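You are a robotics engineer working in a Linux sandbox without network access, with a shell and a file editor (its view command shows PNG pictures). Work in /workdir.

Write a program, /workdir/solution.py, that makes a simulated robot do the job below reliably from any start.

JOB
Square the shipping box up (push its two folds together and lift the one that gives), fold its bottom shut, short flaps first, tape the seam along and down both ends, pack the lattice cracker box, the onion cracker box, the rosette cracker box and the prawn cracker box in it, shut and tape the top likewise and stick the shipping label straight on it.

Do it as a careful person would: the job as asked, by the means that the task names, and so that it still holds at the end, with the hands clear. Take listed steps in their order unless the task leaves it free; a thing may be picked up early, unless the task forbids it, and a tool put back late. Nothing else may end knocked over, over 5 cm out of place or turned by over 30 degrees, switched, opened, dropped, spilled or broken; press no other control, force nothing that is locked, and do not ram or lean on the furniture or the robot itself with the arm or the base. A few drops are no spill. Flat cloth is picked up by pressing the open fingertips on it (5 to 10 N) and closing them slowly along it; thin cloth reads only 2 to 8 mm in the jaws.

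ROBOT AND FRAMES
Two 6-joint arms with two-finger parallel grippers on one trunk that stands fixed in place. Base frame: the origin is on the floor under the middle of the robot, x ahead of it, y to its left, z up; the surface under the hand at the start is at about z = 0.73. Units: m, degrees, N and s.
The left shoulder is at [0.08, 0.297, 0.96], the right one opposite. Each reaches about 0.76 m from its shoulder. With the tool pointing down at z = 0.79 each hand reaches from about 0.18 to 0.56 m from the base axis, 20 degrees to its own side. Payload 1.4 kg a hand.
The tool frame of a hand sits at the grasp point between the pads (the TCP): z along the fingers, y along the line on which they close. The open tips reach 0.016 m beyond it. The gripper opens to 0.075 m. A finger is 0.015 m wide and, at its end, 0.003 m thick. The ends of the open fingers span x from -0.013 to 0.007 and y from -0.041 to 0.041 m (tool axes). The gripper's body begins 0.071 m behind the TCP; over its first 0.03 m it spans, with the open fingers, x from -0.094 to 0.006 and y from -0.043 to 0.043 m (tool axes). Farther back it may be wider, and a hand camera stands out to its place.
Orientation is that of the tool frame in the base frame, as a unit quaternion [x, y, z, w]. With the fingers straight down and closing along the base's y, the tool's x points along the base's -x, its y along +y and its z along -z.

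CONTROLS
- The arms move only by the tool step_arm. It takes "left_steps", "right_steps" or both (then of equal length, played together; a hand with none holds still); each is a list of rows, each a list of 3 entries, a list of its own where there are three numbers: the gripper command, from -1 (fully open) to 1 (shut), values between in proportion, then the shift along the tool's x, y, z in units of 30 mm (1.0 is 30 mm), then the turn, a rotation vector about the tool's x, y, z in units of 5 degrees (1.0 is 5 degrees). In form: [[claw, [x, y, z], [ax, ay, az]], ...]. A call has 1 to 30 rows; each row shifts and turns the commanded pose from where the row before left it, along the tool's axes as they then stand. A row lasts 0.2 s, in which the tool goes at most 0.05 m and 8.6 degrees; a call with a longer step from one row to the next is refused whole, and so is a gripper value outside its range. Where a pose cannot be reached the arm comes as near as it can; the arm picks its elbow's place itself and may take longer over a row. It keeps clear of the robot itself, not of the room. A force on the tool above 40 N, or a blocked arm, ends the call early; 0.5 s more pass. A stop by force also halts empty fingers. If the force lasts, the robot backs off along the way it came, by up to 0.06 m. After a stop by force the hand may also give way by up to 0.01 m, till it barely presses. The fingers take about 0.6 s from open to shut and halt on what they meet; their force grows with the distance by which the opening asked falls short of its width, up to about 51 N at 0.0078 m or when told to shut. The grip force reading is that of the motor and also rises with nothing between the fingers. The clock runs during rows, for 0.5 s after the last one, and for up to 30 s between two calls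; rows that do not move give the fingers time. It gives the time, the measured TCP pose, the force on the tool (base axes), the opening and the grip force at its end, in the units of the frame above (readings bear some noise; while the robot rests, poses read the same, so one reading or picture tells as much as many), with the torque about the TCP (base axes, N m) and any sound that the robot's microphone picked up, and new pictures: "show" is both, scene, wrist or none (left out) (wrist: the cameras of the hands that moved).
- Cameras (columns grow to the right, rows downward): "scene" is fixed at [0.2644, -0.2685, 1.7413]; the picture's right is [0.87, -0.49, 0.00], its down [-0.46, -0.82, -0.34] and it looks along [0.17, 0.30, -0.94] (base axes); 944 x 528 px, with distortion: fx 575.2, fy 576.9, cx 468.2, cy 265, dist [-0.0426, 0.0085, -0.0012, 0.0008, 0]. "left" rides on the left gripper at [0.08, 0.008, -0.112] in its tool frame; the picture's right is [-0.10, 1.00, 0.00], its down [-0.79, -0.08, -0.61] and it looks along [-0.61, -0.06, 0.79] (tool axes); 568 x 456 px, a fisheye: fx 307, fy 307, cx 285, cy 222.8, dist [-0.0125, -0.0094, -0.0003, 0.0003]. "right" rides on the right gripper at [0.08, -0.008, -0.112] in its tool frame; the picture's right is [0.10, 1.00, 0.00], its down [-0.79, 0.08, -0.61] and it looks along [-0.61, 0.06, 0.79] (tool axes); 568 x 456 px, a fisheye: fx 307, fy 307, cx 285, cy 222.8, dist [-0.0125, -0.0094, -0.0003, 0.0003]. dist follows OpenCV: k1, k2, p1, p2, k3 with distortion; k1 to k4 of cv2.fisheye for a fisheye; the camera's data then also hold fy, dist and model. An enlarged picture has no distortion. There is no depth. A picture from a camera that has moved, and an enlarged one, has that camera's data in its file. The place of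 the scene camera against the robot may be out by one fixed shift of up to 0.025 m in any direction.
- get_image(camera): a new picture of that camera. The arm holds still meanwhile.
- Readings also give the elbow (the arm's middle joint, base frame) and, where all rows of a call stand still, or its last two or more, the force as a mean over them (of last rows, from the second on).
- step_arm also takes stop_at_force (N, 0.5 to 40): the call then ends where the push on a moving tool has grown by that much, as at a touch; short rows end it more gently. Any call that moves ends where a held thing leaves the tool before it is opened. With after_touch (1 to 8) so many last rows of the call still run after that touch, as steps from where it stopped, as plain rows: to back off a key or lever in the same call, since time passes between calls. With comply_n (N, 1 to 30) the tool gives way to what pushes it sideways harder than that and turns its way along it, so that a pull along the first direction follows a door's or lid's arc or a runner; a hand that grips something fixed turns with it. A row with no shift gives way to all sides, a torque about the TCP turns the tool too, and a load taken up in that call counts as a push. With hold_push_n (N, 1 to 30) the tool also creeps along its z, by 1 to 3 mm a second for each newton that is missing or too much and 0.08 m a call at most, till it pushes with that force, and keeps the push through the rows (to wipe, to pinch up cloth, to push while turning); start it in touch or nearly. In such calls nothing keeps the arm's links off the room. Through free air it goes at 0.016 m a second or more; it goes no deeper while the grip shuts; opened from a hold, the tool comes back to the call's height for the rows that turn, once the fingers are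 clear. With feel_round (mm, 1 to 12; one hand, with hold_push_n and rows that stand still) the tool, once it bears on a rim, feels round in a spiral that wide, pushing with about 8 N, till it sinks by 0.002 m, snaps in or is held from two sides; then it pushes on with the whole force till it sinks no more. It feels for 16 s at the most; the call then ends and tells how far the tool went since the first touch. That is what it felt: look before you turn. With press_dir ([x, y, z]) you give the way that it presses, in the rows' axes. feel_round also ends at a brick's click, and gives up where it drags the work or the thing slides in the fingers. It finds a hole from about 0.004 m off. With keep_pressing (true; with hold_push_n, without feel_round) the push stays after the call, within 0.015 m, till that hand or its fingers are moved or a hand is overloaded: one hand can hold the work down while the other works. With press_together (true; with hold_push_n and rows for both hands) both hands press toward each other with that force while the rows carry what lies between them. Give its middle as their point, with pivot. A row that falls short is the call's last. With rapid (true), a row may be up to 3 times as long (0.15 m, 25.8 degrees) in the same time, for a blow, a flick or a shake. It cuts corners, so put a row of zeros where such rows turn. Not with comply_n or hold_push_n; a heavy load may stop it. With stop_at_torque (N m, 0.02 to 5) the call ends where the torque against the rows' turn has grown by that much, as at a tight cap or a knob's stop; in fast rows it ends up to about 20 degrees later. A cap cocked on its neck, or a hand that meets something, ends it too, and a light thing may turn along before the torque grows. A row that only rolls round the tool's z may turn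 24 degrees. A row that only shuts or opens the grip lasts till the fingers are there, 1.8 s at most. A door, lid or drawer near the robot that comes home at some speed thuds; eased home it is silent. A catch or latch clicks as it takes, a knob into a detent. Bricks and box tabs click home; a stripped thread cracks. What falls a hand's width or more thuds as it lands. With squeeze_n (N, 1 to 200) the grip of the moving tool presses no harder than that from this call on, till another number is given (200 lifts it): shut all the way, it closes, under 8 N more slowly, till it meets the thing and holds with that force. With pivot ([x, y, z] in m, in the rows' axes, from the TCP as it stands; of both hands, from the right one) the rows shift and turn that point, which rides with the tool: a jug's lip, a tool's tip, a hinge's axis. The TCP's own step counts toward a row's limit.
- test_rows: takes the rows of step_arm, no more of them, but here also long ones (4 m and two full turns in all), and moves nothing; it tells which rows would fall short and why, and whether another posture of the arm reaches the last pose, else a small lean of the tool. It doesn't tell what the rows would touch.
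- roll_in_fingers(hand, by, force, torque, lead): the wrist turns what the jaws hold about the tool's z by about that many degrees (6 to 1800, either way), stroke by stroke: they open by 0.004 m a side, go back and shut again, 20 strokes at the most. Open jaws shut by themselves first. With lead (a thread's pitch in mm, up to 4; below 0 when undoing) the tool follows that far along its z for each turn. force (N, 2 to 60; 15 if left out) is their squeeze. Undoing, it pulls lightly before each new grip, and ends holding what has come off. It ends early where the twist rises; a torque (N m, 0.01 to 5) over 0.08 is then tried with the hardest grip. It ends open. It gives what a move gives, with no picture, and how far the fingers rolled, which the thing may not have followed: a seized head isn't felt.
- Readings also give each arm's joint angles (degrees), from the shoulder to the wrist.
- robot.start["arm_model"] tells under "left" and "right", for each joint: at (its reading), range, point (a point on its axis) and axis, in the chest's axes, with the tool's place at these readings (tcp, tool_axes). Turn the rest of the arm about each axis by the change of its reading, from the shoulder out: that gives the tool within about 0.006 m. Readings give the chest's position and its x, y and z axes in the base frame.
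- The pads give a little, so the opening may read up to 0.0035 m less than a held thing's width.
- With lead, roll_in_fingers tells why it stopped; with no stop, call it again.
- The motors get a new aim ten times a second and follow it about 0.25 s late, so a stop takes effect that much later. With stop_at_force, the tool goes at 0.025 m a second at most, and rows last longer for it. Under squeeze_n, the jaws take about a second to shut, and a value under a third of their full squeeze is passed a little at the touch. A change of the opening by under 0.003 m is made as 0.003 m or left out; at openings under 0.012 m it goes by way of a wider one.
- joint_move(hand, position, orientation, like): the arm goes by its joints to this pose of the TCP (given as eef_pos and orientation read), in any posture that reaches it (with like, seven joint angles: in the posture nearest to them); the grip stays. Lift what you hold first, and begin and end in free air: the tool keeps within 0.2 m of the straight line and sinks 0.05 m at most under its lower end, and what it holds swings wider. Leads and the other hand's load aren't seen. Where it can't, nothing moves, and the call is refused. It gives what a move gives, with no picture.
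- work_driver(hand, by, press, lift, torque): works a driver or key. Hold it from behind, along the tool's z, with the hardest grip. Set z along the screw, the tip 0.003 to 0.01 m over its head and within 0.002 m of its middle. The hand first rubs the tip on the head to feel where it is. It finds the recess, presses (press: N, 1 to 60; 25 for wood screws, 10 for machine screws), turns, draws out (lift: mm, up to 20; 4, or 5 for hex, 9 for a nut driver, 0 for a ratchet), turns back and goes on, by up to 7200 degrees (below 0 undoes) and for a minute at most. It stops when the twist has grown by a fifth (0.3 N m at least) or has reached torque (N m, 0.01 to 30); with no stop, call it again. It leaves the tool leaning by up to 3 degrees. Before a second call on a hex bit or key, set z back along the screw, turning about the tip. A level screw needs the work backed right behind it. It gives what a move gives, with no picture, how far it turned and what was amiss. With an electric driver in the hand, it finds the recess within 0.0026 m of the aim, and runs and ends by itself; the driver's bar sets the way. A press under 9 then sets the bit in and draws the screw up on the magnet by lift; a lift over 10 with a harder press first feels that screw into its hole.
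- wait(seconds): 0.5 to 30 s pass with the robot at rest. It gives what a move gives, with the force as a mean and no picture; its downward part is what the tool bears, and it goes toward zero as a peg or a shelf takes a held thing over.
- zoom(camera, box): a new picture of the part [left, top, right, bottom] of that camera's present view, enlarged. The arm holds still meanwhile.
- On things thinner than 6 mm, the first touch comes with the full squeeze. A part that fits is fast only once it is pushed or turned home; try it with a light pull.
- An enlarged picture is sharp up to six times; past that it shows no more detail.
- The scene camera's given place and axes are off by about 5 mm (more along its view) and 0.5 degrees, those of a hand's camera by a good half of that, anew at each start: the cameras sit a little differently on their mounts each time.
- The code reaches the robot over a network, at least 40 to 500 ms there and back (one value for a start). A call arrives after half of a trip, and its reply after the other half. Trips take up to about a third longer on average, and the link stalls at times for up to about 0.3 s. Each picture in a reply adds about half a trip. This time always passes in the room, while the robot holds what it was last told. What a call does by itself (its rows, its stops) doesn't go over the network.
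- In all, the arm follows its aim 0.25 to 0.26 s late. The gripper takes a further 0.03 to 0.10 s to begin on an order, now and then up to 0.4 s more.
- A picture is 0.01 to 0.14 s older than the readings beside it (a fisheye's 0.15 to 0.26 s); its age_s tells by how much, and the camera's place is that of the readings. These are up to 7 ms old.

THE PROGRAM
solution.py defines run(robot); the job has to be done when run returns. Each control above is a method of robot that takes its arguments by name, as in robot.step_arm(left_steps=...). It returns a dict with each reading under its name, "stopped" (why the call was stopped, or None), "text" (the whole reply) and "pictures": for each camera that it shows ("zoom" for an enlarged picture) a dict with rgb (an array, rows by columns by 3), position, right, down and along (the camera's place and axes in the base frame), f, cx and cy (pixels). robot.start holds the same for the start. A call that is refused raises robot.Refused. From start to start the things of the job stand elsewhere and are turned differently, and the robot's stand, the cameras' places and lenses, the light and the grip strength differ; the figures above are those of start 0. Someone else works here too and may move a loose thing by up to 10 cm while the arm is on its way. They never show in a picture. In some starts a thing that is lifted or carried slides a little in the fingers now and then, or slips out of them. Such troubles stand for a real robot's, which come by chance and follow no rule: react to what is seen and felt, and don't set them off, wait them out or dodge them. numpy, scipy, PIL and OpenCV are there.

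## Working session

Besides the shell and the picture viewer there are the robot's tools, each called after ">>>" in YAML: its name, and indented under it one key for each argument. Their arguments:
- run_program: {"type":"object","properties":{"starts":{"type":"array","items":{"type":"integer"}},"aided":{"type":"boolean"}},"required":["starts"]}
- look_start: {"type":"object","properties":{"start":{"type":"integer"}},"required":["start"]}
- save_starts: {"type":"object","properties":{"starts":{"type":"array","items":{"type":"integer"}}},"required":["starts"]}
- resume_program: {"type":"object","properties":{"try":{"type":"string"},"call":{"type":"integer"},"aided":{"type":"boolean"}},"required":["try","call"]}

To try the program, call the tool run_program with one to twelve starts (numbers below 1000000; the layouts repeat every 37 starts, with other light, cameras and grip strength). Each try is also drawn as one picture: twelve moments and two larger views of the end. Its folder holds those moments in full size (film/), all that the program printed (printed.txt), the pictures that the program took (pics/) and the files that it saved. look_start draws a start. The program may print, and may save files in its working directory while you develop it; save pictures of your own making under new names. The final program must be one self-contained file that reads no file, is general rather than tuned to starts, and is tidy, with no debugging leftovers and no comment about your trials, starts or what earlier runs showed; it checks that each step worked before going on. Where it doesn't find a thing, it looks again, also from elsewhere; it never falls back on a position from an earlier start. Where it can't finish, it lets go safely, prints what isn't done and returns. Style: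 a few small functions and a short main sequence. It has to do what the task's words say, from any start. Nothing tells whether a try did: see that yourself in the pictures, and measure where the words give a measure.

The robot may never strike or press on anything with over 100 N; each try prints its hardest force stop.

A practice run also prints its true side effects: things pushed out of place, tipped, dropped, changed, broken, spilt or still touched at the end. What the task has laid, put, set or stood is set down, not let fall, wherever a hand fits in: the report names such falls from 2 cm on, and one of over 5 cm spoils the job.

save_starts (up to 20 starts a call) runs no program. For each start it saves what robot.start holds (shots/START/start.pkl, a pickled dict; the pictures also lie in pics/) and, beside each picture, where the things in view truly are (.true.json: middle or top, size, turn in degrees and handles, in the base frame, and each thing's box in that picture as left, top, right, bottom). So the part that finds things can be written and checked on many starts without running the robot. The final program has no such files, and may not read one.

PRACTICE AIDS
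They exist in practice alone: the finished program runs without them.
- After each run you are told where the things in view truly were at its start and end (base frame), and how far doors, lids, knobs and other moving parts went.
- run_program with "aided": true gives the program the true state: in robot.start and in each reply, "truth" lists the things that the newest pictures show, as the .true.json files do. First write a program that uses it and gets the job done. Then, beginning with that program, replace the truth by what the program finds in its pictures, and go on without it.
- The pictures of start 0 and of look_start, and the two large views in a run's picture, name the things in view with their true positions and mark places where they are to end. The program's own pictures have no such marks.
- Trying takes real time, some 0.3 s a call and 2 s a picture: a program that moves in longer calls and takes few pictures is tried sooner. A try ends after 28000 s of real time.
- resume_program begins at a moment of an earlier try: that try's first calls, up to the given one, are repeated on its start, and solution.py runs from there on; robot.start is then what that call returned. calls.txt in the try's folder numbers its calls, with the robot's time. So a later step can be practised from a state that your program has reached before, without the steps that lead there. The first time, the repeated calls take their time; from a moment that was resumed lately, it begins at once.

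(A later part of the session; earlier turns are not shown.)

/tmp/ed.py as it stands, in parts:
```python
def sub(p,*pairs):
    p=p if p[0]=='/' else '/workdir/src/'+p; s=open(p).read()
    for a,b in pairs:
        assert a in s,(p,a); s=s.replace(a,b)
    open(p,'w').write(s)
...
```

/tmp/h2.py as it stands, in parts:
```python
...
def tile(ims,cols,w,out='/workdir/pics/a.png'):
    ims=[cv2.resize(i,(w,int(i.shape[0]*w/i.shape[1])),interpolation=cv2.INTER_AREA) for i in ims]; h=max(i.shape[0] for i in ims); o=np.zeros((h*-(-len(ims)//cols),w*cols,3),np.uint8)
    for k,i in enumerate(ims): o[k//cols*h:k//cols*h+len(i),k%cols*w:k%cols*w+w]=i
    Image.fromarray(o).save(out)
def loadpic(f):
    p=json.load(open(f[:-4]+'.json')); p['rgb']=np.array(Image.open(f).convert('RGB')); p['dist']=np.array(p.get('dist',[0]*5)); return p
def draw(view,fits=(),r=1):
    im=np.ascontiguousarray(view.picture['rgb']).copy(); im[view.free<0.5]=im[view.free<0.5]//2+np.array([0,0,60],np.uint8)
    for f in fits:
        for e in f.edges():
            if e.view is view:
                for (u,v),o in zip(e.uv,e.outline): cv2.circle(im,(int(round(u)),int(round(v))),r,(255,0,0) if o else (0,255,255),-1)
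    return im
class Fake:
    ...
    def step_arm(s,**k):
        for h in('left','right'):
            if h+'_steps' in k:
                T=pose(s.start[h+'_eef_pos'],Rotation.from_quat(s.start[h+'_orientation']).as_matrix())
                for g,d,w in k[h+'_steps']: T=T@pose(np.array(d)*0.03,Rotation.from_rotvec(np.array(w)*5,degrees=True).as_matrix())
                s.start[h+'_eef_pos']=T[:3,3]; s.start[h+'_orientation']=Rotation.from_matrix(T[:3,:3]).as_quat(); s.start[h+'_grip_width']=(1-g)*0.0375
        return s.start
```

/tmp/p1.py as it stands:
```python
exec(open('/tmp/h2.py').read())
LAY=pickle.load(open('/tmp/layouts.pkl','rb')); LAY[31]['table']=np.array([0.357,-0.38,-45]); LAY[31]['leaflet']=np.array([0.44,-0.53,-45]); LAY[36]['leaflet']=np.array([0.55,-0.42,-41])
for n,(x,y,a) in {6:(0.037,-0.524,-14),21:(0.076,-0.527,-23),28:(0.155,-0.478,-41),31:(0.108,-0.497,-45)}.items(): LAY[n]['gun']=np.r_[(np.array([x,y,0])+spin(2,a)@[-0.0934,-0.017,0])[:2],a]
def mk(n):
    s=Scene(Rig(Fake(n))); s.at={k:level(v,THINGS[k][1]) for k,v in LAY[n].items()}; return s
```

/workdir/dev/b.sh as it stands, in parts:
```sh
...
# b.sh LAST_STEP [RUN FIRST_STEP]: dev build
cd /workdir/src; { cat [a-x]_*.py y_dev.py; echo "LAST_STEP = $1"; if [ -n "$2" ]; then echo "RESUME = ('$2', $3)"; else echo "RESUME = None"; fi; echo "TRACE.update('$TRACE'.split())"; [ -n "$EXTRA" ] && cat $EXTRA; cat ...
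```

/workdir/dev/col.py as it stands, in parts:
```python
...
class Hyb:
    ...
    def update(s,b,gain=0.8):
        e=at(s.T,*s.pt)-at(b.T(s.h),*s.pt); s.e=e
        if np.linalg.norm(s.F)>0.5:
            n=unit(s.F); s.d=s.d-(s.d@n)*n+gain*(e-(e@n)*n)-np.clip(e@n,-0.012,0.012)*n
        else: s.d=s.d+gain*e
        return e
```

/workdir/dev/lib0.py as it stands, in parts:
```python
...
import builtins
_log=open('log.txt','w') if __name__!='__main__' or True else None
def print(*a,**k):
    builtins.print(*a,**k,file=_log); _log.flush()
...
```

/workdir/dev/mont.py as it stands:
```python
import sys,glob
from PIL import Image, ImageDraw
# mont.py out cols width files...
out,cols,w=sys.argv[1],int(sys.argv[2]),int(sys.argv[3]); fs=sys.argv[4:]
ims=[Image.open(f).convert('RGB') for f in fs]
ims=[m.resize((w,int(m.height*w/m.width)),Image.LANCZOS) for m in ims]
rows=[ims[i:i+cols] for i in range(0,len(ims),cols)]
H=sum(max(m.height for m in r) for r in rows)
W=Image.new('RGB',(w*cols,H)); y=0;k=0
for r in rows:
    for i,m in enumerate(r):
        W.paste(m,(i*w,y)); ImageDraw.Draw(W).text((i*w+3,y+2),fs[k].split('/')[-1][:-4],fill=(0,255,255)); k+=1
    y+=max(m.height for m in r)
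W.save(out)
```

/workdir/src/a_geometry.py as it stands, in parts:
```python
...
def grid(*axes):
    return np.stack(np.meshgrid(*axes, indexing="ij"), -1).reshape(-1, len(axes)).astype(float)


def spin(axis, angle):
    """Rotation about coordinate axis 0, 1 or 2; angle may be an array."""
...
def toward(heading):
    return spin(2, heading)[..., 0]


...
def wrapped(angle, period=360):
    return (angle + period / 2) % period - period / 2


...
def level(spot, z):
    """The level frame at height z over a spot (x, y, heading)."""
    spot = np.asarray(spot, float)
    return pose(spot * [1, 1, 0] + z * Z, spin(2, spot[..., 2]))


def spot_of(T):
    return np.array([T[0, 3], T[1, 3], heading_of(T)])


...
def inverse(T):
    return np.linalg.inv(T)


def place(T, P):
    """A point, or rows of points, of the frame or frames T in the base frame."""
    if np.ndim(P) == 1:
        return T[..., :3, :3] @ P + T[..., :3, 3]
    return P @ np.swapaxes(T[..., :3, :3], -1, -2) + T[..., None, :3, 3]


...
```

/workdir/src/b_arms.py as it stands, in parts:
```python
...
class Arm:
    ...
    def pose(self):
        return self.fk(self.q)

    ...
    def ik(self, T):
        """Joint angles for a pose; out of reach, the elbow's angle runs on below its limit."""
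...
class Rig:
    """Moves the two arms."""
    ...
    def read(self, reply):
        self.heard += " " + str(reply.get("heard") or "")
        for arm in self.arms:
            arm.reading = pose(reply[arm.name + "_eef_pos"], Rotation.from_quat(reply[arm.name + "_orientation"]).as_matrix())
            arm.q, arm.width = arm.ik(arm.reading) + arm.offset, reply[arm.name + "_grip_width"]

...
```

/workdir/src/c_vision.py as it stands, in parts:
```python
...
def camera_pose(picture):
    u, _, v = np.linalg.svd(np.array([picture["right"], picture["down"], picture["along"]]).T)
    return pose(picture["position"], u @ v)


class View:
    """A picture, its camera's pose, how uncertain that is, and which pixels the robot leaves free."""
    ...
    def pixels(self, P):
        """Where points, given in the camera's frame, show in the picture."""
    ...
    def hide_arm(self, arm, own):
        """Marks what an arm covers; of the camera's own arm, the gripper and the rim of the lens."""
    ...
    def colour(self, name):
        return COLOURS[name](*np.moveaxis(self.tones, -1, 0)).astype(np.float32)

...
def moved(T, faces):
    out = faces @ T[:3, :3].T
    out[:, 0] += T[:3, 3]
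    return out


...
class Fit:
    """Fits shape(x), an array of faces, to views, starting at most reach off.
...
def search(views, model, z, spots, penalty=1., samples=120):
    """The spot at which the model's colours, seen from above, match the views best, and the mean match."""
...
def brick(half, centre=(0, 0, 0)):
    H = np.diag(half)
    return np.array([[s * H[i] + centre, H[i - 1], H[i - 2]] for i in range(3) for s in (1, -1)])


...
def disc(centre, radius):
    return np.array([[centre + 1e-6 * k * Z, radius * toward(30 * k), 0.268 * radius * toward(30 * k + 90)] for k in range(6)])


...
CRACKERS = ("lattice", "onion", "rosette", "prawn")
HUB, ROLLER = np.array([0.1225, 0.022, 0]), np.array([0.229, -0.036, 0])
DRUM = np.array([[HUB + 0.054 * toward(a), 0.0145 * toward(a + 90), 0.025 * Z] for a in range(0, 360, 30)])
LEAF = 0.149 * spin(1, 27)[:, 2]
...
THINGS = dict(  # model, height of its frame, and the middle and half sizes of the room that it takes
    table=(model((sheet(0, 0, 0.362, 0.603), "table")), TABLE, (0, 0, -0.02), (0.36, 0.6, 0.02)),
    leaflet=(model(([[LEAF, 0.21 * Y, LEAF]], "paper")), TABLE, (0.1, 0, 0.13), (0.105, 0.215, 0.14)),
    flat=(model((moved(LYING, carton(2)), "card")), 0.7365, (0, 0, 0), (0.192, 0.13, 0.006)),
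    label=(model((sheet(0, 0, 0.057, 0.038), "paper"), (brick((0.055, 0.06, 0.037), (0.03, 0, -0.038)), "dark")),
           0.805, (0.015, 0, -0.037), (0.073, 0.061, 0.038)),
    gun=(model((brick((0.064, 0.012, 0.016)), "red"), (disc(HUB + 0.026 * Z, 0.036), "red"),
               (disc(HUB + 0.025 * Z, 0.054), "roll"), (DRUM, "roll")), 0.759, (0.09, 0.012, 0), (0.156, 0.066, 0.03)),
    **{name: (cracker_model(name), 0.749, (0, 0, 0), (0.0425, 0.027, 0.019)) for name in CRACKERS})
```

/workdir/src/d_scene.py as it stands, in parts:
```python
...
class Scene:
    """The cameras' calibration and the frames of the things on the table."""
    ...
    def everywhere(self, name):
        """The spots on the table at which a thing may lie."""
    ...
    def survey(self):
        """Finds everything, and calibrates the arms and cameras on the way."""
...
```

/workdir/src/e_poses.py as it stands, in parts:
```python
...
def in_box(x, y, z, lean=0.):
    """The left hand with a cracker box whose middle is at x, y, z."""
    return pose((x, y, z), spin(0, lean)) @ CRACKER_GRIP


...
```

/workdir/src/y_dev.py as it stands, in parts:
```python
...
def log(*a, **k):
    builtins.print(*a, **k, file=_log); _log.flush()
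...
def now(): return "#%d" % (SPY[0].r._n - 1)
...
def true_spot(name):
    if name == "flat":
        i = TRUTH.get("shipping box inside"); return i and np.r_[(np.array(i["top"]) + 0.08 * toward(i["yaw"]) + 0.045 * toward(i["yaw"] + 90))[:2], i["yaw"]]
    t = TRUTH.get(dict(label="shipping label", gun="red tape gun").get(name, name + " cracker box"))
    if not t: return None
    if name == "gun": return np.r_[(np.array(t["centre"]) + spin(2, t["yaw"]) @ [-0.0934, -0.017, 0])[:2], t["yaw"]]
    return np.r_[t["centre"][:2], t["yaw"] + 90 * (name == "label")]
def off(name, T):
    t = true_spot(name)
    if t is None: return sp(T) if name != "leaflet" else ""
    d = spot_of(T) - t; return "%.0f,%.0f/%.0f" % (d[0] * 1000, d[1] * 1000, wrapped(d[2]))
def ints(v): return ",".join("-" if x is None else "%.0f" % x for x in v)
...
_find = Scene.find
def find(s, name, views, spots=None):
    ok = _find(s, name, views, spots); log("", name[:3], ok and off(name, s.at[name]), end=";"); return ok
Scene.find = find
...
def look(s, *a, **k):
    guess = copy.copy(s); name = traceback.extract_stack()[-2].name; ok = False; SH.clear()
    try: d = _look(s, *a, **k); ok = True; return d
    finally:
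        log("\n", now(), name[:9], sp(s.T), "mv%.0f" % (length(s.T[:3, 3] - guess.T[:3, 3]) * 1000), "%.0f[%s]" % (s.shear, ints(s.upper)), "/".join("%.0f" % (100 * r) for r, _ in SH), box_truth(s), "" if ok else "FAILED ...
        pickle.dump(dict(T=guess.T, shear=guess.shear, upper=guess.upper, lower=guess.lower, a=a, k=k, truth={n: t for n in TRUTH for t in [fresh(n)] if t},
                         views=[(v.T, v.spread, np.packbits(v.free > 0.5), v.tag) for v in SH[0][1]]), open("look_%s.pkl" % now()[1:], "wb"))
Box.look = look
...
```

```bash
cd /workdir; cat runs/089_start25/log.txt | cut -c1-250; cat /tmp/dry.py
```

```text
 lea ; fla 4,5/1; lab 2,11/-0; gun (0.608,-0.465,9); lat False; oni -2,4/0; ros 2,11/1; pra 4,11/-0; lat False; lat -7,8/0;
 tab (0.716,-0.110,1); lea ; fla -2,7/1; lab -12,12/1; gun 12,5/3; oni -12,8/1; ros -8,10/1; pra -9,10/1; lat -9,9/1;
== 0 unfold #47 t=138 spot (0.500,-0.124,-95) 14
 #52 slide (0.477,-0.150,-95) mv2 2[0,0,0,0] 96 T2[0,-0,0,0] e-2,7,0/1 
 #62 slide (0.508,-0.135,-92) mv14 2[0,0,0,-0] 97 T2[0,-,-0,0] e-3,8,-0/1 
 #66 slide (0.507,-0.137,-93) mv2 2[0,0,0,-0] 96 T2[0,-,-0,0] e-4,7,-0/1 
 #76 slide (0.508,-0.135,-93) mv14 2[0,0,0,-0] 96 T2[0,-,-0,0] e-3,9,-0/1 
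 #80 slide (0.507,-0.136,-93) mv2 2[0,0,0,-0] 96 T2[0,-,-0,0] e-4,7,-0/1 
 #90 slide (0.509,-0.134,-92) mv14 2[0,0,0,-0] 96 T2[0,-,-0,0] e-3,9,-0/1 
 #94 slide (0.508,-0.136,-93) mv2 2[0,0,0,-0] 96 T2[0,-,-0,0] e-4,7,-0/1 
 #104 slide (0.510,-0.134,-92) mv14 2[0,0,0,-0] 97 T2[0,-,-0,0] e-3,9,-0/1 
 #108 slide (0.509,-0.136,-93) mv2 2[0,0,0,-0] 95 T2[0,-,-0,0] e-4,7,-0/1 
 #118 slide (0.510,-0.134,-92) mv14 2[0,0,0,-0] 95 T2[0,-,-0,0] e-3,9,-0/1 
 #122 slide (0.509,-0.136,-93) mv2 2[0,0,0,-0] 95 T2[0,-,-0,0] e-4,7,-0/1 
 #132 slide (0.511,-0.134,-92) mv15 2[0,0,0,-0] 96 T2[0,-,-0,0] e-3,8,-0/1 
 #136 slide (0.509,-0.136,-93) mv2 2[0,0,0,-0] 96 T2[0,-,-0,0] e-5,7,-0/1 
 #146 slide (0.511,-0.134,-92) mv15 2[0,0,0,-0] 96 T2[0,-,-0,0] e-3,9,-0/1 
 #150 slide (0.510,-0.135,-93) mv2 2[0,0,0,-0] 96 T2[0,-,-0,0] e-4,7,-0/1 
 #160 slide (0.511,-0.133,-93) mv15 2[0,0,0,-0] 95 T2[0,-,-0,0] e-3,8,-0/1 
 #164 slide (0.510,-0.135,-93) mv2 2[0,0,0,-0] 96 T2[0,-,-0,0] e-4,7,-0/1 
 #174 slide (0.512,-0.133,-93) mv15 2[0,0,0,-0] 96 T2[0,-,-0,0] e-3,9,-0/1 
 #179 prise (0.511,-0.134,-93) mv1 2[0,0,0,-0] 96 T2[0,-0,-0,0] e-3,7,0/1 
 #189 prise (0.517,-0.106,-94) mv43 25[0,-0,-0,0] 46/85 T24[0,-0,0,0] e-3,7,2/1 
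== 1 stand_up #189 t=362 spot (0.488,0.032,-60) 14
 #194 stand_up (0.519,-0.106,-94) mv1 25[1,-0,0,0] 76 T24[0,-0,0,0] e-2,7,1/1 
 #209 stand_up (0.489,0.027,-59) mv5 42[-2,-1,-1,2] 90 T41[0,-0,0,1] e-5,8,-0/1 
== 2 fold_short_flaps #209 t=402
 #213 take (0.489,0.027,-59) mv0 42[-1,-1,-1,-1] 85 T41[0,-0,0,1] e-5,8,-0/0  spot (0.452,-0.064,-92) 15
 #224 fold_shor (0.418,-0.128,-92) mv7 42[-3,-2,0,-1] 76 T42[-2,-0,0,1] e-4,7,-2/1 
 #237 square (0.448,-0.090,-92) mv8 77[-3,-0,-0,-1] 76 T76[-1,1,-0,1] e-5,8,0/0 
 #256 bend_shor (0.447,-0.079,-93) mv9 87[-3,89,-0,-1] 77 T88[-1,102,-0,1] e-4,7,-0/0 
 #260 take (0.446,-0.079,-93) mv1 88[-1,90,-0,-1] 76 T88[-1,99,-0,1] e-5,7,-0/-0 
 #283 bend_shor (0.445,-0.078,-94) mv4 89[96,84,-3,-1] 81 T88[99,84,-0,-1] e-2,7,0/0 
 #287 take (0.445,-0.079,-94) mv1 89[97,83,-3,0] 78 T88[99,84,-0,-1] e-2,6,-0/1 
 #300 fold_shor (0.446,-0.079,-94) mv1 89[98,88,-6,59] 73 T89[88,88,-0,60] e-2,8,-2/1 
== 3 fold_long_flaps #300 t=549 spot (0.488,-0.124,-46) 15
 #309 fold_long (0.495,-0.117,-45) mv9 88[97,88,-5,59] 74 T88[87,89,-0,58] e-2,10,-5/1 
 #341 fold_long (0.511,-0.112,-41) mv17 91[97,88,89,33] 86 T92[90,90,90,33] e-4,8,-0/1 
 #357 fold_long (0.510,-0.113,-41) mv2 91[90,90,90,91] 87 T92[90,90,90,90] e-4,8,-0/1 
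== 4 tape_seam #357 t=626 gun False; gun False; gun 14,4/4; gun False; gun False; gun 14,5/3; gun False; gun False; gun 14,6/2; <rip> <rip> <rip> <rip> <rip> <rip> <rip> <rip> <rip> <rip> <rip> <rip> <rip> <snap> gun 13,7/3;
 #465 tape_seam (0.505,-0.112,-42) mv6 92[90,90,90,90] 85 T92[90,-,-,90] e-6,8,-0/1 
== 5 turn_over #465 t=865 spot (0.536,-0.076,-20) 10
 #471 slide (0.505,-0.113,-41) mv1 92[90,90,90,90] 84 T92[90,90,90,90] e-5,8,-0/1 
 #481 slide (0.547,-0.074,-18) mv11 92[90,90,90,90] 87 T92[90,90,90,90] e-5,8,-0/1 
 #488 hang_on_e (0.547,-0.074,-19) mv0 92[90,90,90,90] 80 T92[90,90,90,90] e-5,9,-0/1 
 #498 EXC Trouble('the box slipped from between the hands') turn_over:1612 hang_on_end:1602 check:26

# dry run: ideal arms, perfect vision; reports low joint margins / clearances per call site
exec(open('/tmp/p1.py').read())
import traceback
OUT=[]; SEEN={}
def site():
    st=[f for f in traceback.extract_stack() if f.filename=='<string>' and f.name not in('go','settle','transit','play','send','park','grip','roll','hover','<module>','job','dgo','dtransit','site','note','dbest','main','close_and_tape','push','dcheck')]
    return '>'.join(f.name for f in st[-2:])+':%d'%st[-1].lineno if st else ''
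def note(kind,v):
    k=(site(),kind); SEEN[k]=min(SEEN.get(k,99),v)
_go=Rig.go; _push=Arm.pushing
def dplay(s,ways,**o):
    for arm,way in ways.items():
        arm.aim=arm.sent=way[-1]; arm.q=arm.ik(way[-1]); st=site()
        arm.width=arm.jaws if arm.jaws>0 else 0.053 if 'pick' in st or (arm.side>0 and len(arm.held)==2) else 0.022 if 'take_gun' in st or len(arm.held)==3 else 0.002
        if 'tape' in st: s.heard+=' rip'
def dgo(s,goals,within=pose(),learn=0.,slack=0.04,touching=(),**o):
    ways={}
    for arm,way in goals.items():
        way=[goal_in(within,g) for g in(way if isinstance(way,list) else[way])]; ways[arm]=[T for T,f in way]
        m=[float(arm.margin(T,f)) for T,f in way]; T,f=way[int(np.argmin(m))]; q=arm.pushing(T,f)
        note(arm.name[0]+'J%d'%(np.minimum(q-LIMITS[0],LIMITS[1]-q).argmin()+1),min(m))
    dplay(s,ways)
    for arm in ways:
        note(arm.name[0]+'x',5+500*float(arm.clearance(np.array(ways[arm]),SC[0].blocks('box','flat','gun' if 'gun' in site() else '','label' if 'label' in site() else '',*(CRACKERS if 'pick' in site() else ())),floor=0.6).min()))
    c,r=s.left.spheres(); note('arms',5+500*float((length(c[:,None]-s.right.spheres()[0])-s.right.spheres()[1]-r[:,None]).min()))
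    return 0.
Rig.play=dplay; Rig.go=dgo
_tr=Rig.transit
def dtransit(s,arm,goal,blocks,width=None,speed=0.04):
    arm.jaws=arm.jaws if width is None else width
    way=arm.route(goal,blocks,s.other(arm).spheres()) if ROUTE else [goal]
    note(arm.name[0]+'T',5+500*float(arm.clearance(np.array(way),blocks,arm.jaws).min())); s.go({arm:way})
Rig.transit=dtransit
Box.look=lambda s,*a,**k:0.; Scene.recheck=lambda s,n:0.; Scene.survey=lambda s:[s.park(a) for a in s.rig.arms]
_best=best_frame
def dbest(*a,**k):
    T,sc=_best(*a,**k); OUT.append('%s(%.2f,%.2f,%.0f)=%.0f'%(site().split('>')[-1][:4],*spot_of(T),sc)); return T,sc
best_frame=dbest
def dcheck(c,m):
    if not c and not any(w in m for w in('slipped from','stay square','fell flat')): raise Trouble(m)
check=dcheck
_pr=prise
def prise(box):
    F=box.T@inverse(LYING); box.T,box.shear=F@PRISED,25
ROUTE='-r' in sys.argv; SC=[]
for n in [int(a) for a in sys.argv[1:] if a[0]!='-']:
    s=mk(n); SC[:]=[s]; OUT.clear(); SEEN.clear(); t=time.time(); end='ok'
    try:
        s.survey(); s.home=dict(s.at); step=None; box=Box(s,s.at.pop('flat')@LYING,2)
        for step in STEPS: step(box)
    except Trouble as e: end=f'TROUBLE {step.__name__}: {e}'
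    print(n,end,'%.0fs'%(time.time()-t),' '.join(OUT)); print('   ','; '.join(f'{k[0]} {k[1]} {v:.0f}' for k,v in SEEN.items() if v<2))
```

```bash
cd /workdir; ls runs/089_start25/pics | awk -F_ '$1>=355 && $1<=470' | grep png | tr '\n' ' '; grep -n "gun" runs/089_start25/printed.txt | head -3; python3 - <<'E'
import json,glob
t=json.load(open(glob.glob('/workdir/shots/25/pics/*scene.true.json')[0]))
for x in (t if isinstance(t,list) else t.get('things',t)):
    if 'gun' in x['name'] or 'label' in x['name'] or 'tape' in x['name']: print(x)
E
ls shots | wc -l; ls runs | grep 085
```

```text
365_scene.png 366_left.png 367_right.png 381_scene.png 382_left.png 383_right.png 385_scene.png 386_left.png 387_right.png 389_right.png 391_right.png 393_scene.png 408_scene.png 409_left.png 410_right.png 412_right.png 414_right.png 416_scene.png 418_scene.png 419_left.png 420_right.png 423_right.png 425_right.png 427_scene.png {'name': 'shipping label', 'centre': [0.665, 0.283, 0.805], 'size': [0.076, 0.114, 0.0], 'yaw': -54.0, 'tilt': 0, 'foot_top_z': [0.804, 0.806], 'box': [318, 115, 388, 192]}
{'name': 'label feeder', 'centre': [0.686, 0.298, 0.767], 'size': [0.12, 0.118, 0.075], 'yaw': -54.0, 'tilt': 0, 'foot_top_z': [0.73, 0.805], 'box': [300, 97, 395, 193]}
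37
085_start21
085_start28
085_start31
085_start6
```

```bash
cd /workdir; python3 dev/mont.py pics/a.png 2 760 runs/089_start25/pics/{385_scene,387_right,389_right,391_right}.png
```

```text
(no output)
```

View /workdir/pics/a.png

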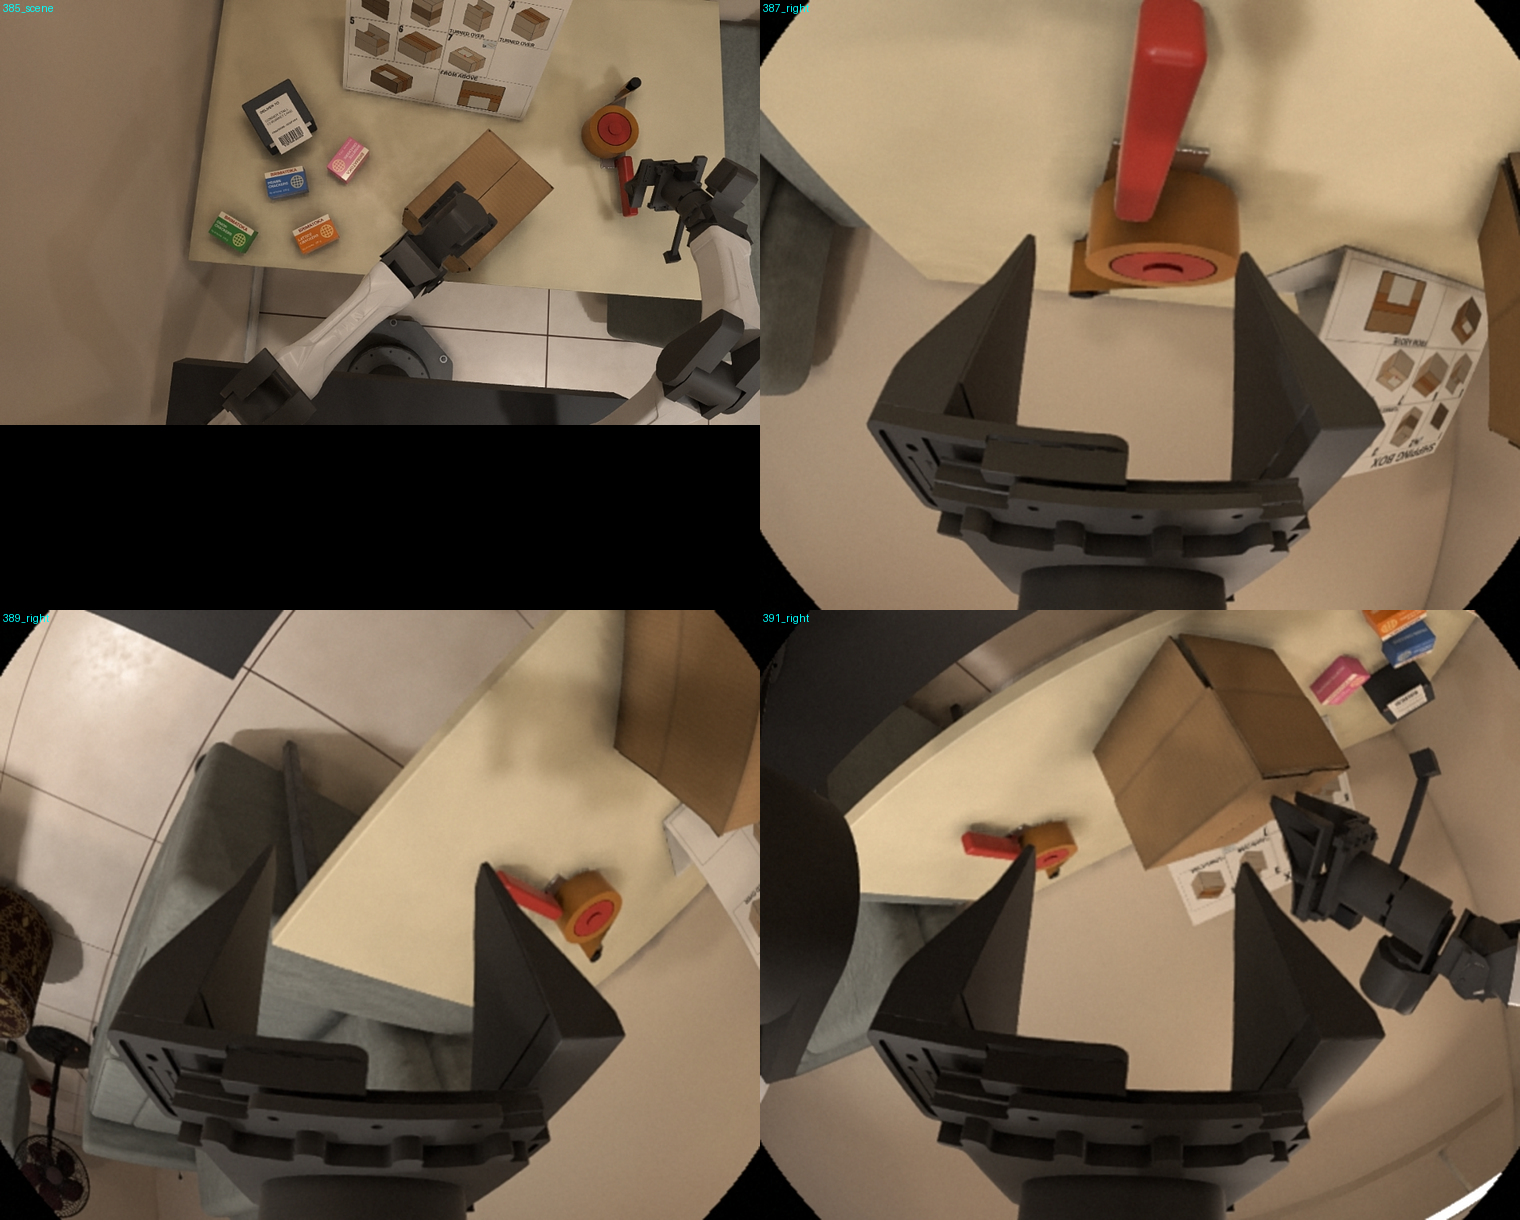

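```bash
cd /workdir; python3 - <<'E'
exec(open('/tmp/ed.py').read())
sub('y_dev.py',('''    ok = _find(s, name, views, spots); log("", name[:3], ok and off(name, s.at[name]), end=";"); return ok''',
'''    before = dict(s.at); ok = _find(s, name, views, spots); log("", name[:3], ok and off(name, s.at[name]), end=";"); FINDS.append(0)
    pickle.dump(dict(name=name, at=before, after=s.at.get(name), ok=ok, spots=None if spots is None else np.float16(spots), true=true_spot(name), views=dumped(views)), open("find_%s_%d.pkl" % (now()[1:], len(FINDS)), "wb"))
    return ok
FINDS = []
def dumped(views): return [(v.T, v.spread, np.packbits(v.free > 0.5), v.tag) for v in views]'''),
('''views=[(v.T, v.spread, np.packbits(v.free > 0.5), v.tag) for v in SH[0][1]])''','views=dumped(SH[0][1]))'))
E
cat /tmp/ed.py; cat >> /tmp/h2.py <<'E'
def undump(d,views):
    out=[]
    for T,spread,free,(n,name,tone) in views:
        f=[g for k in(n,n+1,n-1) for g in glob.glob(f'{d}/pics/{k:03d}_{name}.png')][0]
        v=View(loadpic(f),T,(1,1),tone); v.spread=spread; v.free=np.unpackbits(free)[:v.free.size].reshape(v.free.shape).astype(np.float32); v.file=f; out.append(v)
    return out
E
cat > /tmp/g1.py <<'E'
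exec(open('/tmp/h2.py').read())
d='/workdir/runs/089_start25'; st=pickle.load(open(d+'/state_4.pkl','rb'))
s=Scene(Rig(Fake(25))); rig=s.rig; m0={a:a.mount for a in rig.arms}
for a in rig.arms: a.offset,a.mount=st[a.name]['offset'],st[a.name]['mount']
s.at,s.tone,s.eye=st['scene']['at'],st['scene']['tone'],st['scene']['eye']
def hv(n,a):
    p=loadpic(f'{d}/pics/{n}_{a.name}.png'); a.q=a.ik(camera_pose(p)@inverse(m0[a]))+a.offset; a.width=0.075
    v=View(p,a.pose@a.mount,(0.6,0.0025),s.tone[a.name]); v.hide_arm(a,True); return v
def sv(n): return View(loadpic(f'{d}/pics/{n}_scene.png'),s.eye,(0.08,0.001),s.tone['scene'])
E
cat > /tmp/g2.py <<'E'
exec(open('/tmp/g1.py').read())
vs=[sv(365),hv(367,rig.right)]
(faces,colours),z=THINGS['gun'][:2]
fit=Fit(lambda x: moved(level(x,z),faces),colours,spot_of(s.at['gun']),(0.02,0.02,15),vs,0.012,0.008)
print(fit.x,fit.share,fit.hits,fit.sought,fit.nudges)
near = grid(*[np.linspace(-1, 1, 5)] * 3) * [0.015, 0.015, 8] + spot_of(s.at['gun'])
print(search(vs,(faces,colours),z,near))
a=draw(vs[0],[fit])[60:330,660:900]; b=draw(vs[1],[fit])
def cl(v): return (np.dstack([v.colour('red'),v.colour('roll'),v.colour('dark')])*255).astype(np.uint8)
tile([a,b,cl(vs[0])[60:330,660:900],cl(vs[1])],2,640)
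E
python3 /tmp/g2.py
```

```text
def sub(p,*pairs):
    p=p if p[0]=='/' else '/workdir/src/'+p; s=open(p).read()
    for a,b in pairs:
        assert a in s,(p,a); s=s.replace(a,b)
    open(p,'w').write(s)
def between(p,a,b,new):
    p=p if p[0]=='/' else '/workdir/src/'+p; s=open(p).read(); i=s.index(a); j=s.index(b,i) if b else len(s); open(p,'w').write(s[:i]+new+s[j:])
[ 0.601 -0.469 10.251] 0.8918918918918919 [ 0.  3. 15.  0. 14.  0.  4.  4.  4.  4.  4.  4.  2.  6.  3.  3.  3.  2.  0.  0.  8.  4.  3.  4.  5.  0.  0.  0.  0.  0.] [ 0.  3. 18.  0. 18.  0.  4.  4.  4.  4.  4.  4.  2.  6.  3.  3.  3.  2.  0.  0.  8.  4.  3.  4.  5.  0.  0.  0.  0.  0.] [[-0.005 -0.005 -0.    -0.     0.     0.   ]
 [ 0.     0.     0.     0.     0.     0.   ]]
(array([ 0.6  , -0.453,  5.449]), np.float64(0.7359092506269614))
```

View /workdir/pics/a.png

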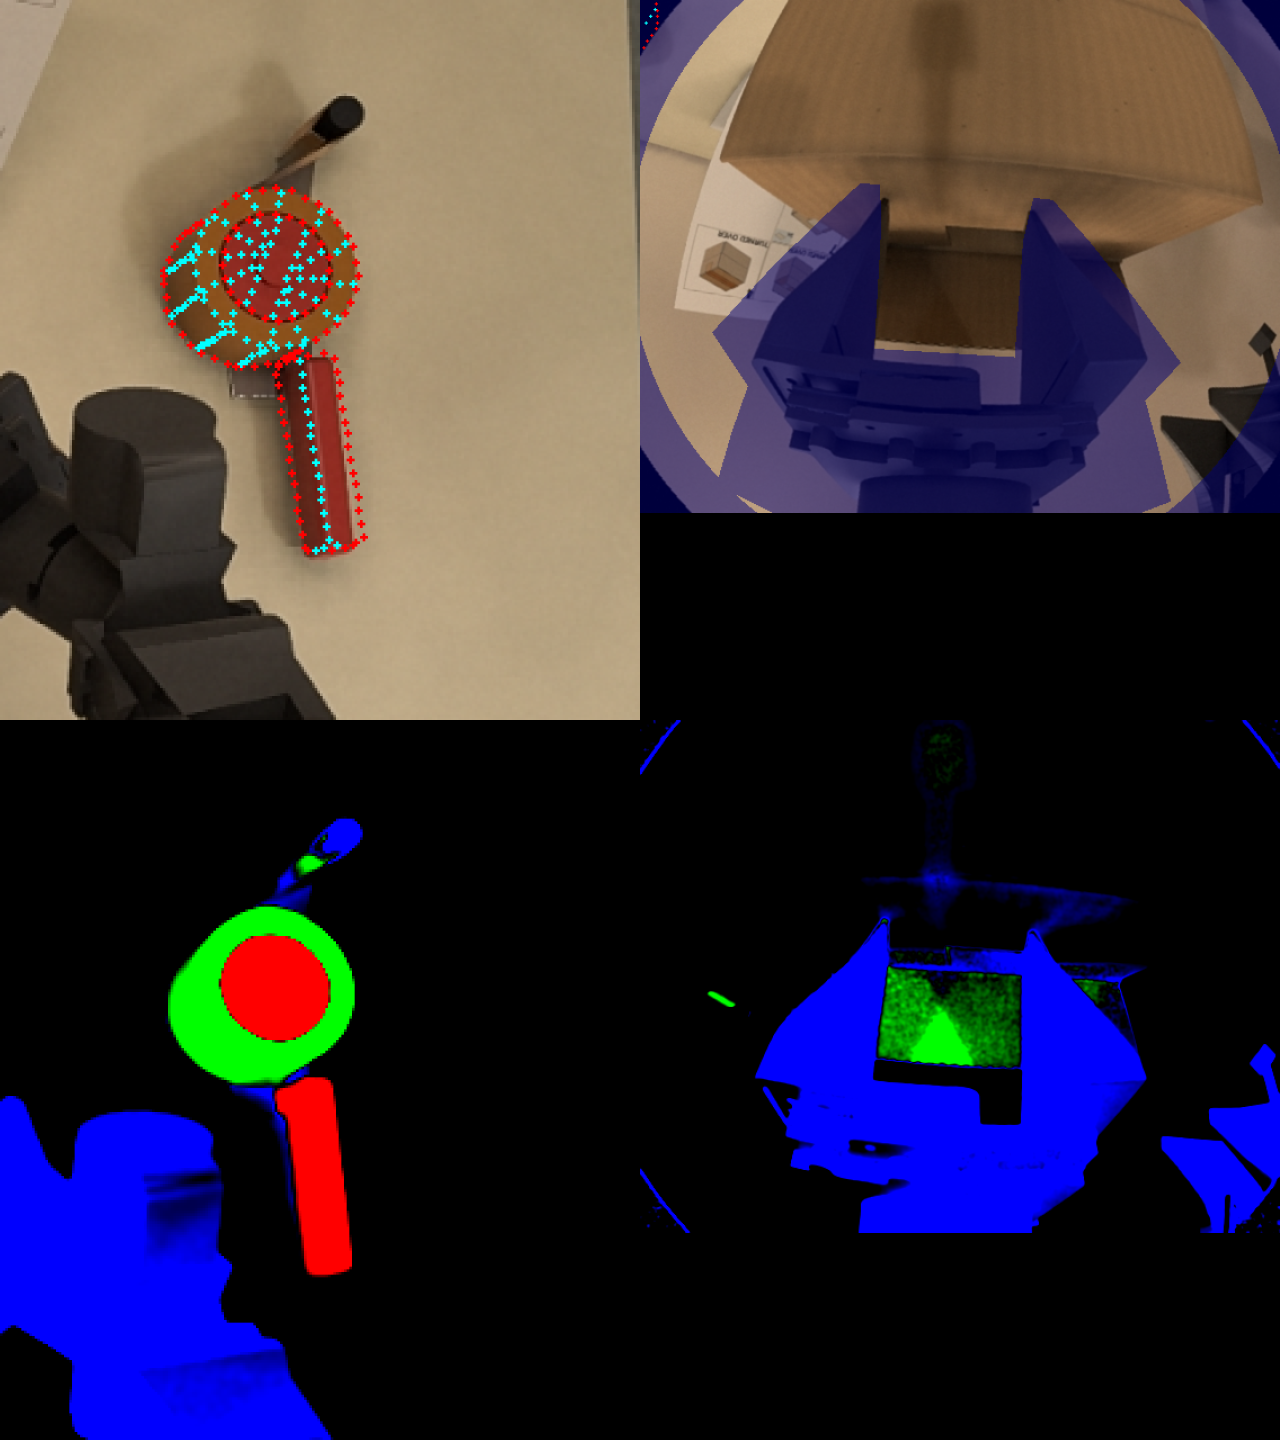

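```bash
cd /workdir; cat > /tmp/g2.py <<'E'
exec(open('/tmp/g1.py').read())
vs=[sv(393),hv(387,rig.right),hv(389,rig.right),hv(391,rig.right),hv(383,rig.right)]
(faces,colours),z=THINGS['gun'][:2]
sp_,m=search(vs[:1],(faces,colours),z,s.everywhere('gun')); print(sp_,m)
for sel in ([0],[0,1],[1],[0,2,3]):
    fit=Fit(lambda x: moved(level(x,z),faces),colours,sp_,(0.02,0.02,15),[vs[i] for i in sel],0.012,0.008)
    print(sel,fit.x,fit.share,fit.covariance[2,2]**.5,search([vs[i] for i in sel],(faces,colours),z,fit.x[None])[1])
def shape(x):
    hub=np.array([x[6],x[7],0]); R=x[8]
    drum=np.array([[hub+R*toward(a),0.268*R*toward(a+90),0.025*Z] for a in range(0,360,30)])
    return moved(level(x[:3],z)@pose(R=spin(1,x[11])@spin(0,x[12])),np.vstack([brick(x[3:6],(0,0,x[10])),disc(hub+0.026*Z,x[9]),disc(hub+0.025*Z,R),drum]))
x0=np.r_[fit.x,0.064,0.012,0.016,0.1225,0.022,0.054,0.036,0,0,0]
for _ in range(2):
    fit=Fit(shape,colours,x0,[.01,.01,5,.004,.004,.004,.005,.005,.004,.004,.005,3,3],vs[:4],0.006,0.006); x0=fit.x
    print(np.round(fit.x,4).tolist(),fit.share)
def cl(v): return (np.dstack([v.colour('red'),v.colour('roll'),v.colour('dark')])*255).astype(np.uint8)
tile([draw(vs[1],[fit]),cl(vs[1]),draw(vs[4]),draw(vs[2],[fit])],2,568)
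E
python3 /tmp/g2.py
```

```text
[ 0.611 -0.459  9.856] 0.5435790002346039
[0] [ 0.601 -0.469 10.291] 0.8899082568807339 0.4645706721088201 0.6594135522842407
[0, 1] [ 0.601 -0.466  9.409] 0.8401826484018264 0.3648591627054822 0.5493653091291587
[1] [ 0.608 -0.462  9.536] 0.7983193277310925 0.6760756451127439 0.3642190019289652
[0, 2, 3] [ 0.602 -0.47  10.228] 0.9201680672268907 0.3933352912077236 0.5317424058914184
[0.5985, -0.4675, 7.6114, 0.0637, 0.0098, 0.0133, 0.1244, 0.0257, 0.0513, 0.0352, 0.002, -0.1325, -2.0875] 0.9424307036247335
[0.5983, -0.4675, 7.3281, 0.0636, 0.0098, 0.0132, 0.1244, 0.0266, 0.0509, 0.0352, 0.0025, -0.266, -1.9411] 0.9360341151385928
```

View /workdir/pics/a.png

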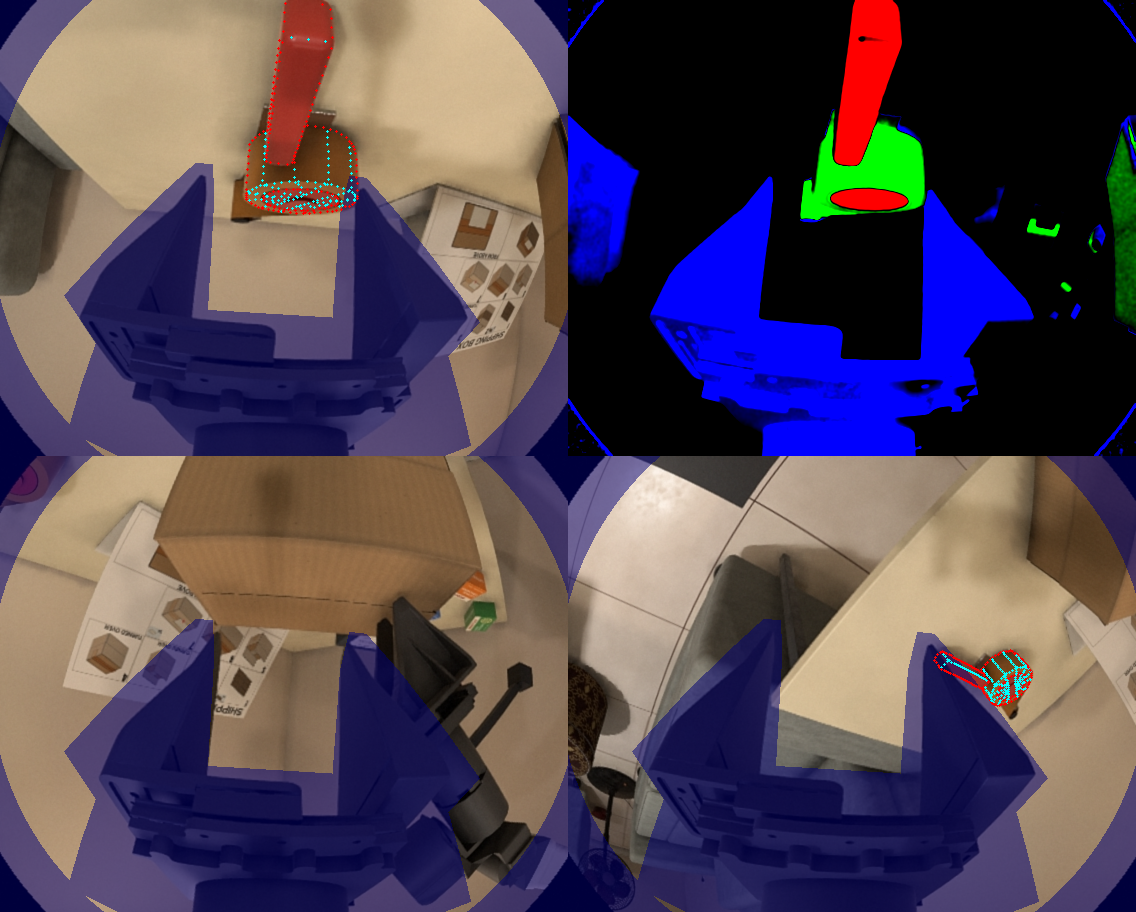

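```bash
cd /workdir; cat >> /tmp/g2.py <<'E'
G=level(fit.x[:3],z)
def hit(v,uv,h):
    r=least_squares(lambda p: v.pixels(place(inverse(v.T),np.array([[p[0],p[1],h]])))[0]-uv,[0.7,-0.4]).x
    return place(inverse(G),np.r_[r,h])
print('roller',hit(vs[0],np.array([788.4,103.0]),0.785))
E
python3 /tmp/g2.py | tail -1; ls runs/085_start21 runs/085_start21/pics | head -60 | tr '\n' ' '
```

```text
roller [ 0.228 -0.032  0.026]
runs/085_start21: calls.txt film film.png log.txt pics printed.txt solution.py state_survey.pkl  runs/085_start21/pics: 000_left.json 000_left.png 000_right.json 000_right.png 000_scene.json 000_scene.png 004_scene.json 004_scene.png 008_left.json 008_left.png 012_left.json 012_left.png 016_left.json 016_left.png 020_left.json 020_left.png 024_left.json 024_left.png 028_left.json 028_left.png 035_right.json 035_right.png 039_right.json 039_right.png 043_right.json 043_right.png 046_right.json 046_right.png 050_right.json 050_right.png 054_right.json 054_right.png 058_right.json 058_right.png 060_right.json 060_right.png 063_scene.json 063_scene.png 066_right.json 066_right.png 068_right.json 068_right.png 071_scene.json 071_scene.png 074_left.json 074_left.png 076_left.json 076_left.png 079_scene.json 
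```

```bash
cd /workdir; ls -d runs/08[5-9]_* | tr '\n' ' '; python3 - <<'E'
exec(open('/tmp/ed.py').read())
sub('c_vision.py',
('HUB, ROLLER = np.array([0.1225, 0.022, 0]), np.array([0.229, -0.036, 0])','HUB, ROLLER = np.array([0.1245, 0.026, 0]), np.array([0.229, -0.034, 0])'),
('HUB + 0.054 * toward(a), 0.0145 * toward(a + 90)','HUB + 0.051 * toward(a), 0.0137 * toward(a + 90)'),
('brick((0.064, 0.012, 0.016)), "red"), (disc(HUB + 0.026 * Z, 0.036)','brick((0.064, 0.01, 0.0135), 0.002 * Z), "red"), (disc(HUB + 0.026 * Z, 0.035)'),
('disc(HUB + 0.025 * Z, 0.054)','disc(HUB + 0.025 * Z, 0.051)'))
E
cat > /tmp/sv.py <<'E'
# offline replay of a survey: python3 sv.py RUN_startN ...
exec(open('/tmp/h2.py').read())
def truth_of(n):
    out={}
    for f in glob.glob(f'/workdir/shots/{n%37}/pics/*.true.json'):
        t=json.load(open(f)); out.update({x['name']:x for x in (t if isinstance(t,list) else t['things'])})
    return out
def true_spot(TR,name):
    if name=='flat':
        i=TR.get('shipping box inside'); return i and np.r_[(np.array(i['top'])+0.08*toward(i['yaw'])+0.045*toward(i['yaw']+90))[:2],i['yaw']]
    t=TR.get(dict(label='shipping label',gun='red tape gun').get(name,name+' cracker box'))
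    if not t: return None
    if name=='gun': return np.r_[(np.array(t['centre'])+spin(2,t['yaw'])@[-0.0934,-0.017,0])[:2],t['yaw']]
    return np.r_[t['centre'][:2],t['yaw']+90*(name=='label')]
def off(TR,name,T):
    t=true_spot(TR,name)
    if t is None: return '(%.2f,%.2f,%.0f)'%tuple(spot_of(T))
    d=spot_of(T)-t; return '%.0f,%.0f/%.0f'%(d[0]*1000,d[1]*1000,wrapped(d[2]))
class Replay(Fake):
    def __init__(s,d):
        n=int(d.split('start')[-1]); Fake.__init__(s,n%37); s.files=sorted(f for f in glob.glob(f'/workdir/runs/{d}/pics/*.png'))
        s.start['pictures']={c:loadpic(f'/workdir/runs/{d}/pics/000_{c}.png') for c in('scene','left','right')}
        s.q={c:[f for f in s.files if f.endswith(c+'.png')][1:] for c in('scene','left','right')}; s.TR=truth_of(n)
    def get_image(s,camera): return dict(pictures={camera:loadpic(s.q[camera].pop(0))})
def replay(d):
    r=Replay(d); s=Scene(Rig(r)); m0={a:inverse(pose(Fake(int(d.split('start')[-1])%37).start[a.name+'_eef_pos'],Rotation.from_quat(r.start[a.name+'_orientation']).as_matrix()))@camera_pose(Fake(int(d.split('start')[-1])%37).start['pictures'][a.name]) for a in s.rig.arms}
    for a in s.rig.arms: a.mount=m0[a]
    def park(arm): arm.q=np.array([5 if arm.side>0 else -65,-35,110,65,90,0.]); arm.aim=arm.pose
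    def transit(arm,*a,**k): arm.q=arm.ik(camera_pose(loadpic(r.q[arm.name][0]))@inverse(m0[arm]))+arm.offset; arm.aim=arm.pose
    s.park=park; s.rig.transit=transit; s.rig.grip=lambda *a,**k:0; s.postures=lambda arm,count,t:range(count)
    s.seek=lambda n:print(' SEEK',n,end='')
    f0=s.find; s.seen=[]
    def find(name,views,*a,**k):
        ok=f0(name,views,*a,**k); s.seen.append((name,views)); print('',name[:3],ok and off(r.TR,name,s.at[name]),end=';'); return ok
    s.find=find; s.TR=r.TR
    return s
if __name__=='__main__' and sys.argv[0].endswith('sv.py'):
  for d in sys.argv[1:]:
    s=replay(d); t=time.time(); print(d,end='')
    try: s.survey()
    except (Trouble,IndexError) as e: print(' EXC',repr(e),end='')
    print('\n   =>',*[n[:3]+' '+off(s.TR,n,T)+';' for n,T in s.at.items()],'%.0fs'%(time.time()-t))
E
cd /tmp; (python3 sv.py 085_start21 085_start28 085_start31 085_start6 > o1 &  python3 sv.py $(cd /workdir/runs; ls -d 08[6-9]_* | sort -t_ -k2 -u) > o2; wait); cat o1 o2
```

```text
runs/085_start21 runs/085_start28 runs/085_start31 runs/085_start6 runs/086_start0 runs/086_start19 runs/087_start0 runs/087_start19 runs/087_start25 runs/087_start29 runs/087_start3 runs/088_start3 runs/089_start25 runs/089_start3 085_start21 lea (0.43,-0.55,-34); fla -6,-24/1; lab -5,-23/1; gun False; lat False; oni -7,-17/-0; ros -2,-20/0; pra -1,-18/-1; gun False; SEEK gun lat False; SEEK lattice
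   => tab (0.43,-0.38,-46); lea (0.43,-0.52,-36); fla 1,-1/-1; lab 5,-3/0; oni 8,-3/-1; ros 4,-2/-1; pra 7,-4/-1; 42s
085_start28 lea False; fla -11,-12/0; lab -9,-15/3; gun False; lat False; oni False; ros False; pra -9,-13/-0; gun 12,9/-8; lat False; SEEK lattice lea False; SEEK leaflet oni 0,2/0; ros 2,1/-1;
   => tab (0.50,-0.38,-45); fla -1,1/-0; lab 1,2/1; pra 2,3/-0; gun 16,14/-10; oni 1,3/1; ros 1,1/-1; 64s
085_start31 EXC Trouble('the table was not found')
   => 1s
085_start6 lea (0.39,-0.55,-44); fla -18,1/0; lab False; gun False; lat -21,2/-0; oni -25,1/-0; ros -25,-1/-0; pra -25,5/1; gun False; SEEK gun lab False; SEEK label
   => tab (0.36,-0.38,-44); lea (0.41,-0.53,-45); fla -1,5/0; lat -2,6/1; oni -2,8/0; ros -1,7/1; pra 1,9/0; 25s
086_start0 lea (0.73,-0.12,-0); fla 3,24/-1; lab False; gun False; lat False; oni False; ros 7,26/-0; pra False; EXC IndexError('list index out of range')
   => tab (0.57,-0.10,-1); lea (0.72,-0.11,-1); fla 1,22/-1; ros 7,27/-1; 12s
086_start19 lea (0.69,-0.05,3); fla 13,13/-1; lab False; gun False; lat False; oni False; ros False; pra False; EXC IndexError('list index out of range')
   => tab (0.59,-0.16,-0); lea (0.69,-0.05,3); fla 15,10/-0; 7s
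087_start25 lea (0.77,-0.02,-6); fla 3,12/1; lab 1,11/-0; gun (0.60,-0.46,7); lat False; oni 0,6/0; ros 2,11/1; pra 4,11/-0; lat False; SEEK lattice
   => tab (0.72,-0.11,1); lea (0.76,-0.03,-5); fla -2,5/1; lab -11,11/0; gun (0.60,-0.47,7); oni -12,7/1; ros -8,9/1; pra -9,9/0; 35s
087_start29 lea (0.88,-0.19,-0); fla -0,-10/1; lab False; gun (0.78,-0.51,139); lat False; oni -0,-17/-0; ros -4,-16/0; pra 5,-12/0; lab False; SEEK label lat False; SEEK lattice
   => tab (0.72,-0.17,-1); lea (0.87,-0.17,-1); fla 4,-2/-0; gun (0.78,-0.51,138); oni 6,1/-1; ros 5,-2/-1; pra 6,-1/0; 36s
087_start3 lea (0.72,-0.12,6); fla -14,13/1; lab -5,14/0; gun (0.47,-0.46,-3); lat -11,8/0; oni -12,10/1; ros -9,12/1; pra -7,14/0;
   => tab (0.66,-0.13,-0); lea (0.71,-0.13,5); fla -5,-4/-1; lab -4,-4/0; gun (0.47,-0.48,-5); lat -3,-2/-1; oni -1,-2/-1; ros -3,-4/-1; pra -1,-2/-0; 32s
```

```bash
cd /workdir; python3 dev/mont.py pics/a.png 2 860 $(for d in 085_start21 085_start28 085_start31 085_start6 087_start29 087_start0; do ls runs/$d/pics/*scene.png | sed -n 2p; done)
```

```text
(no output)
```

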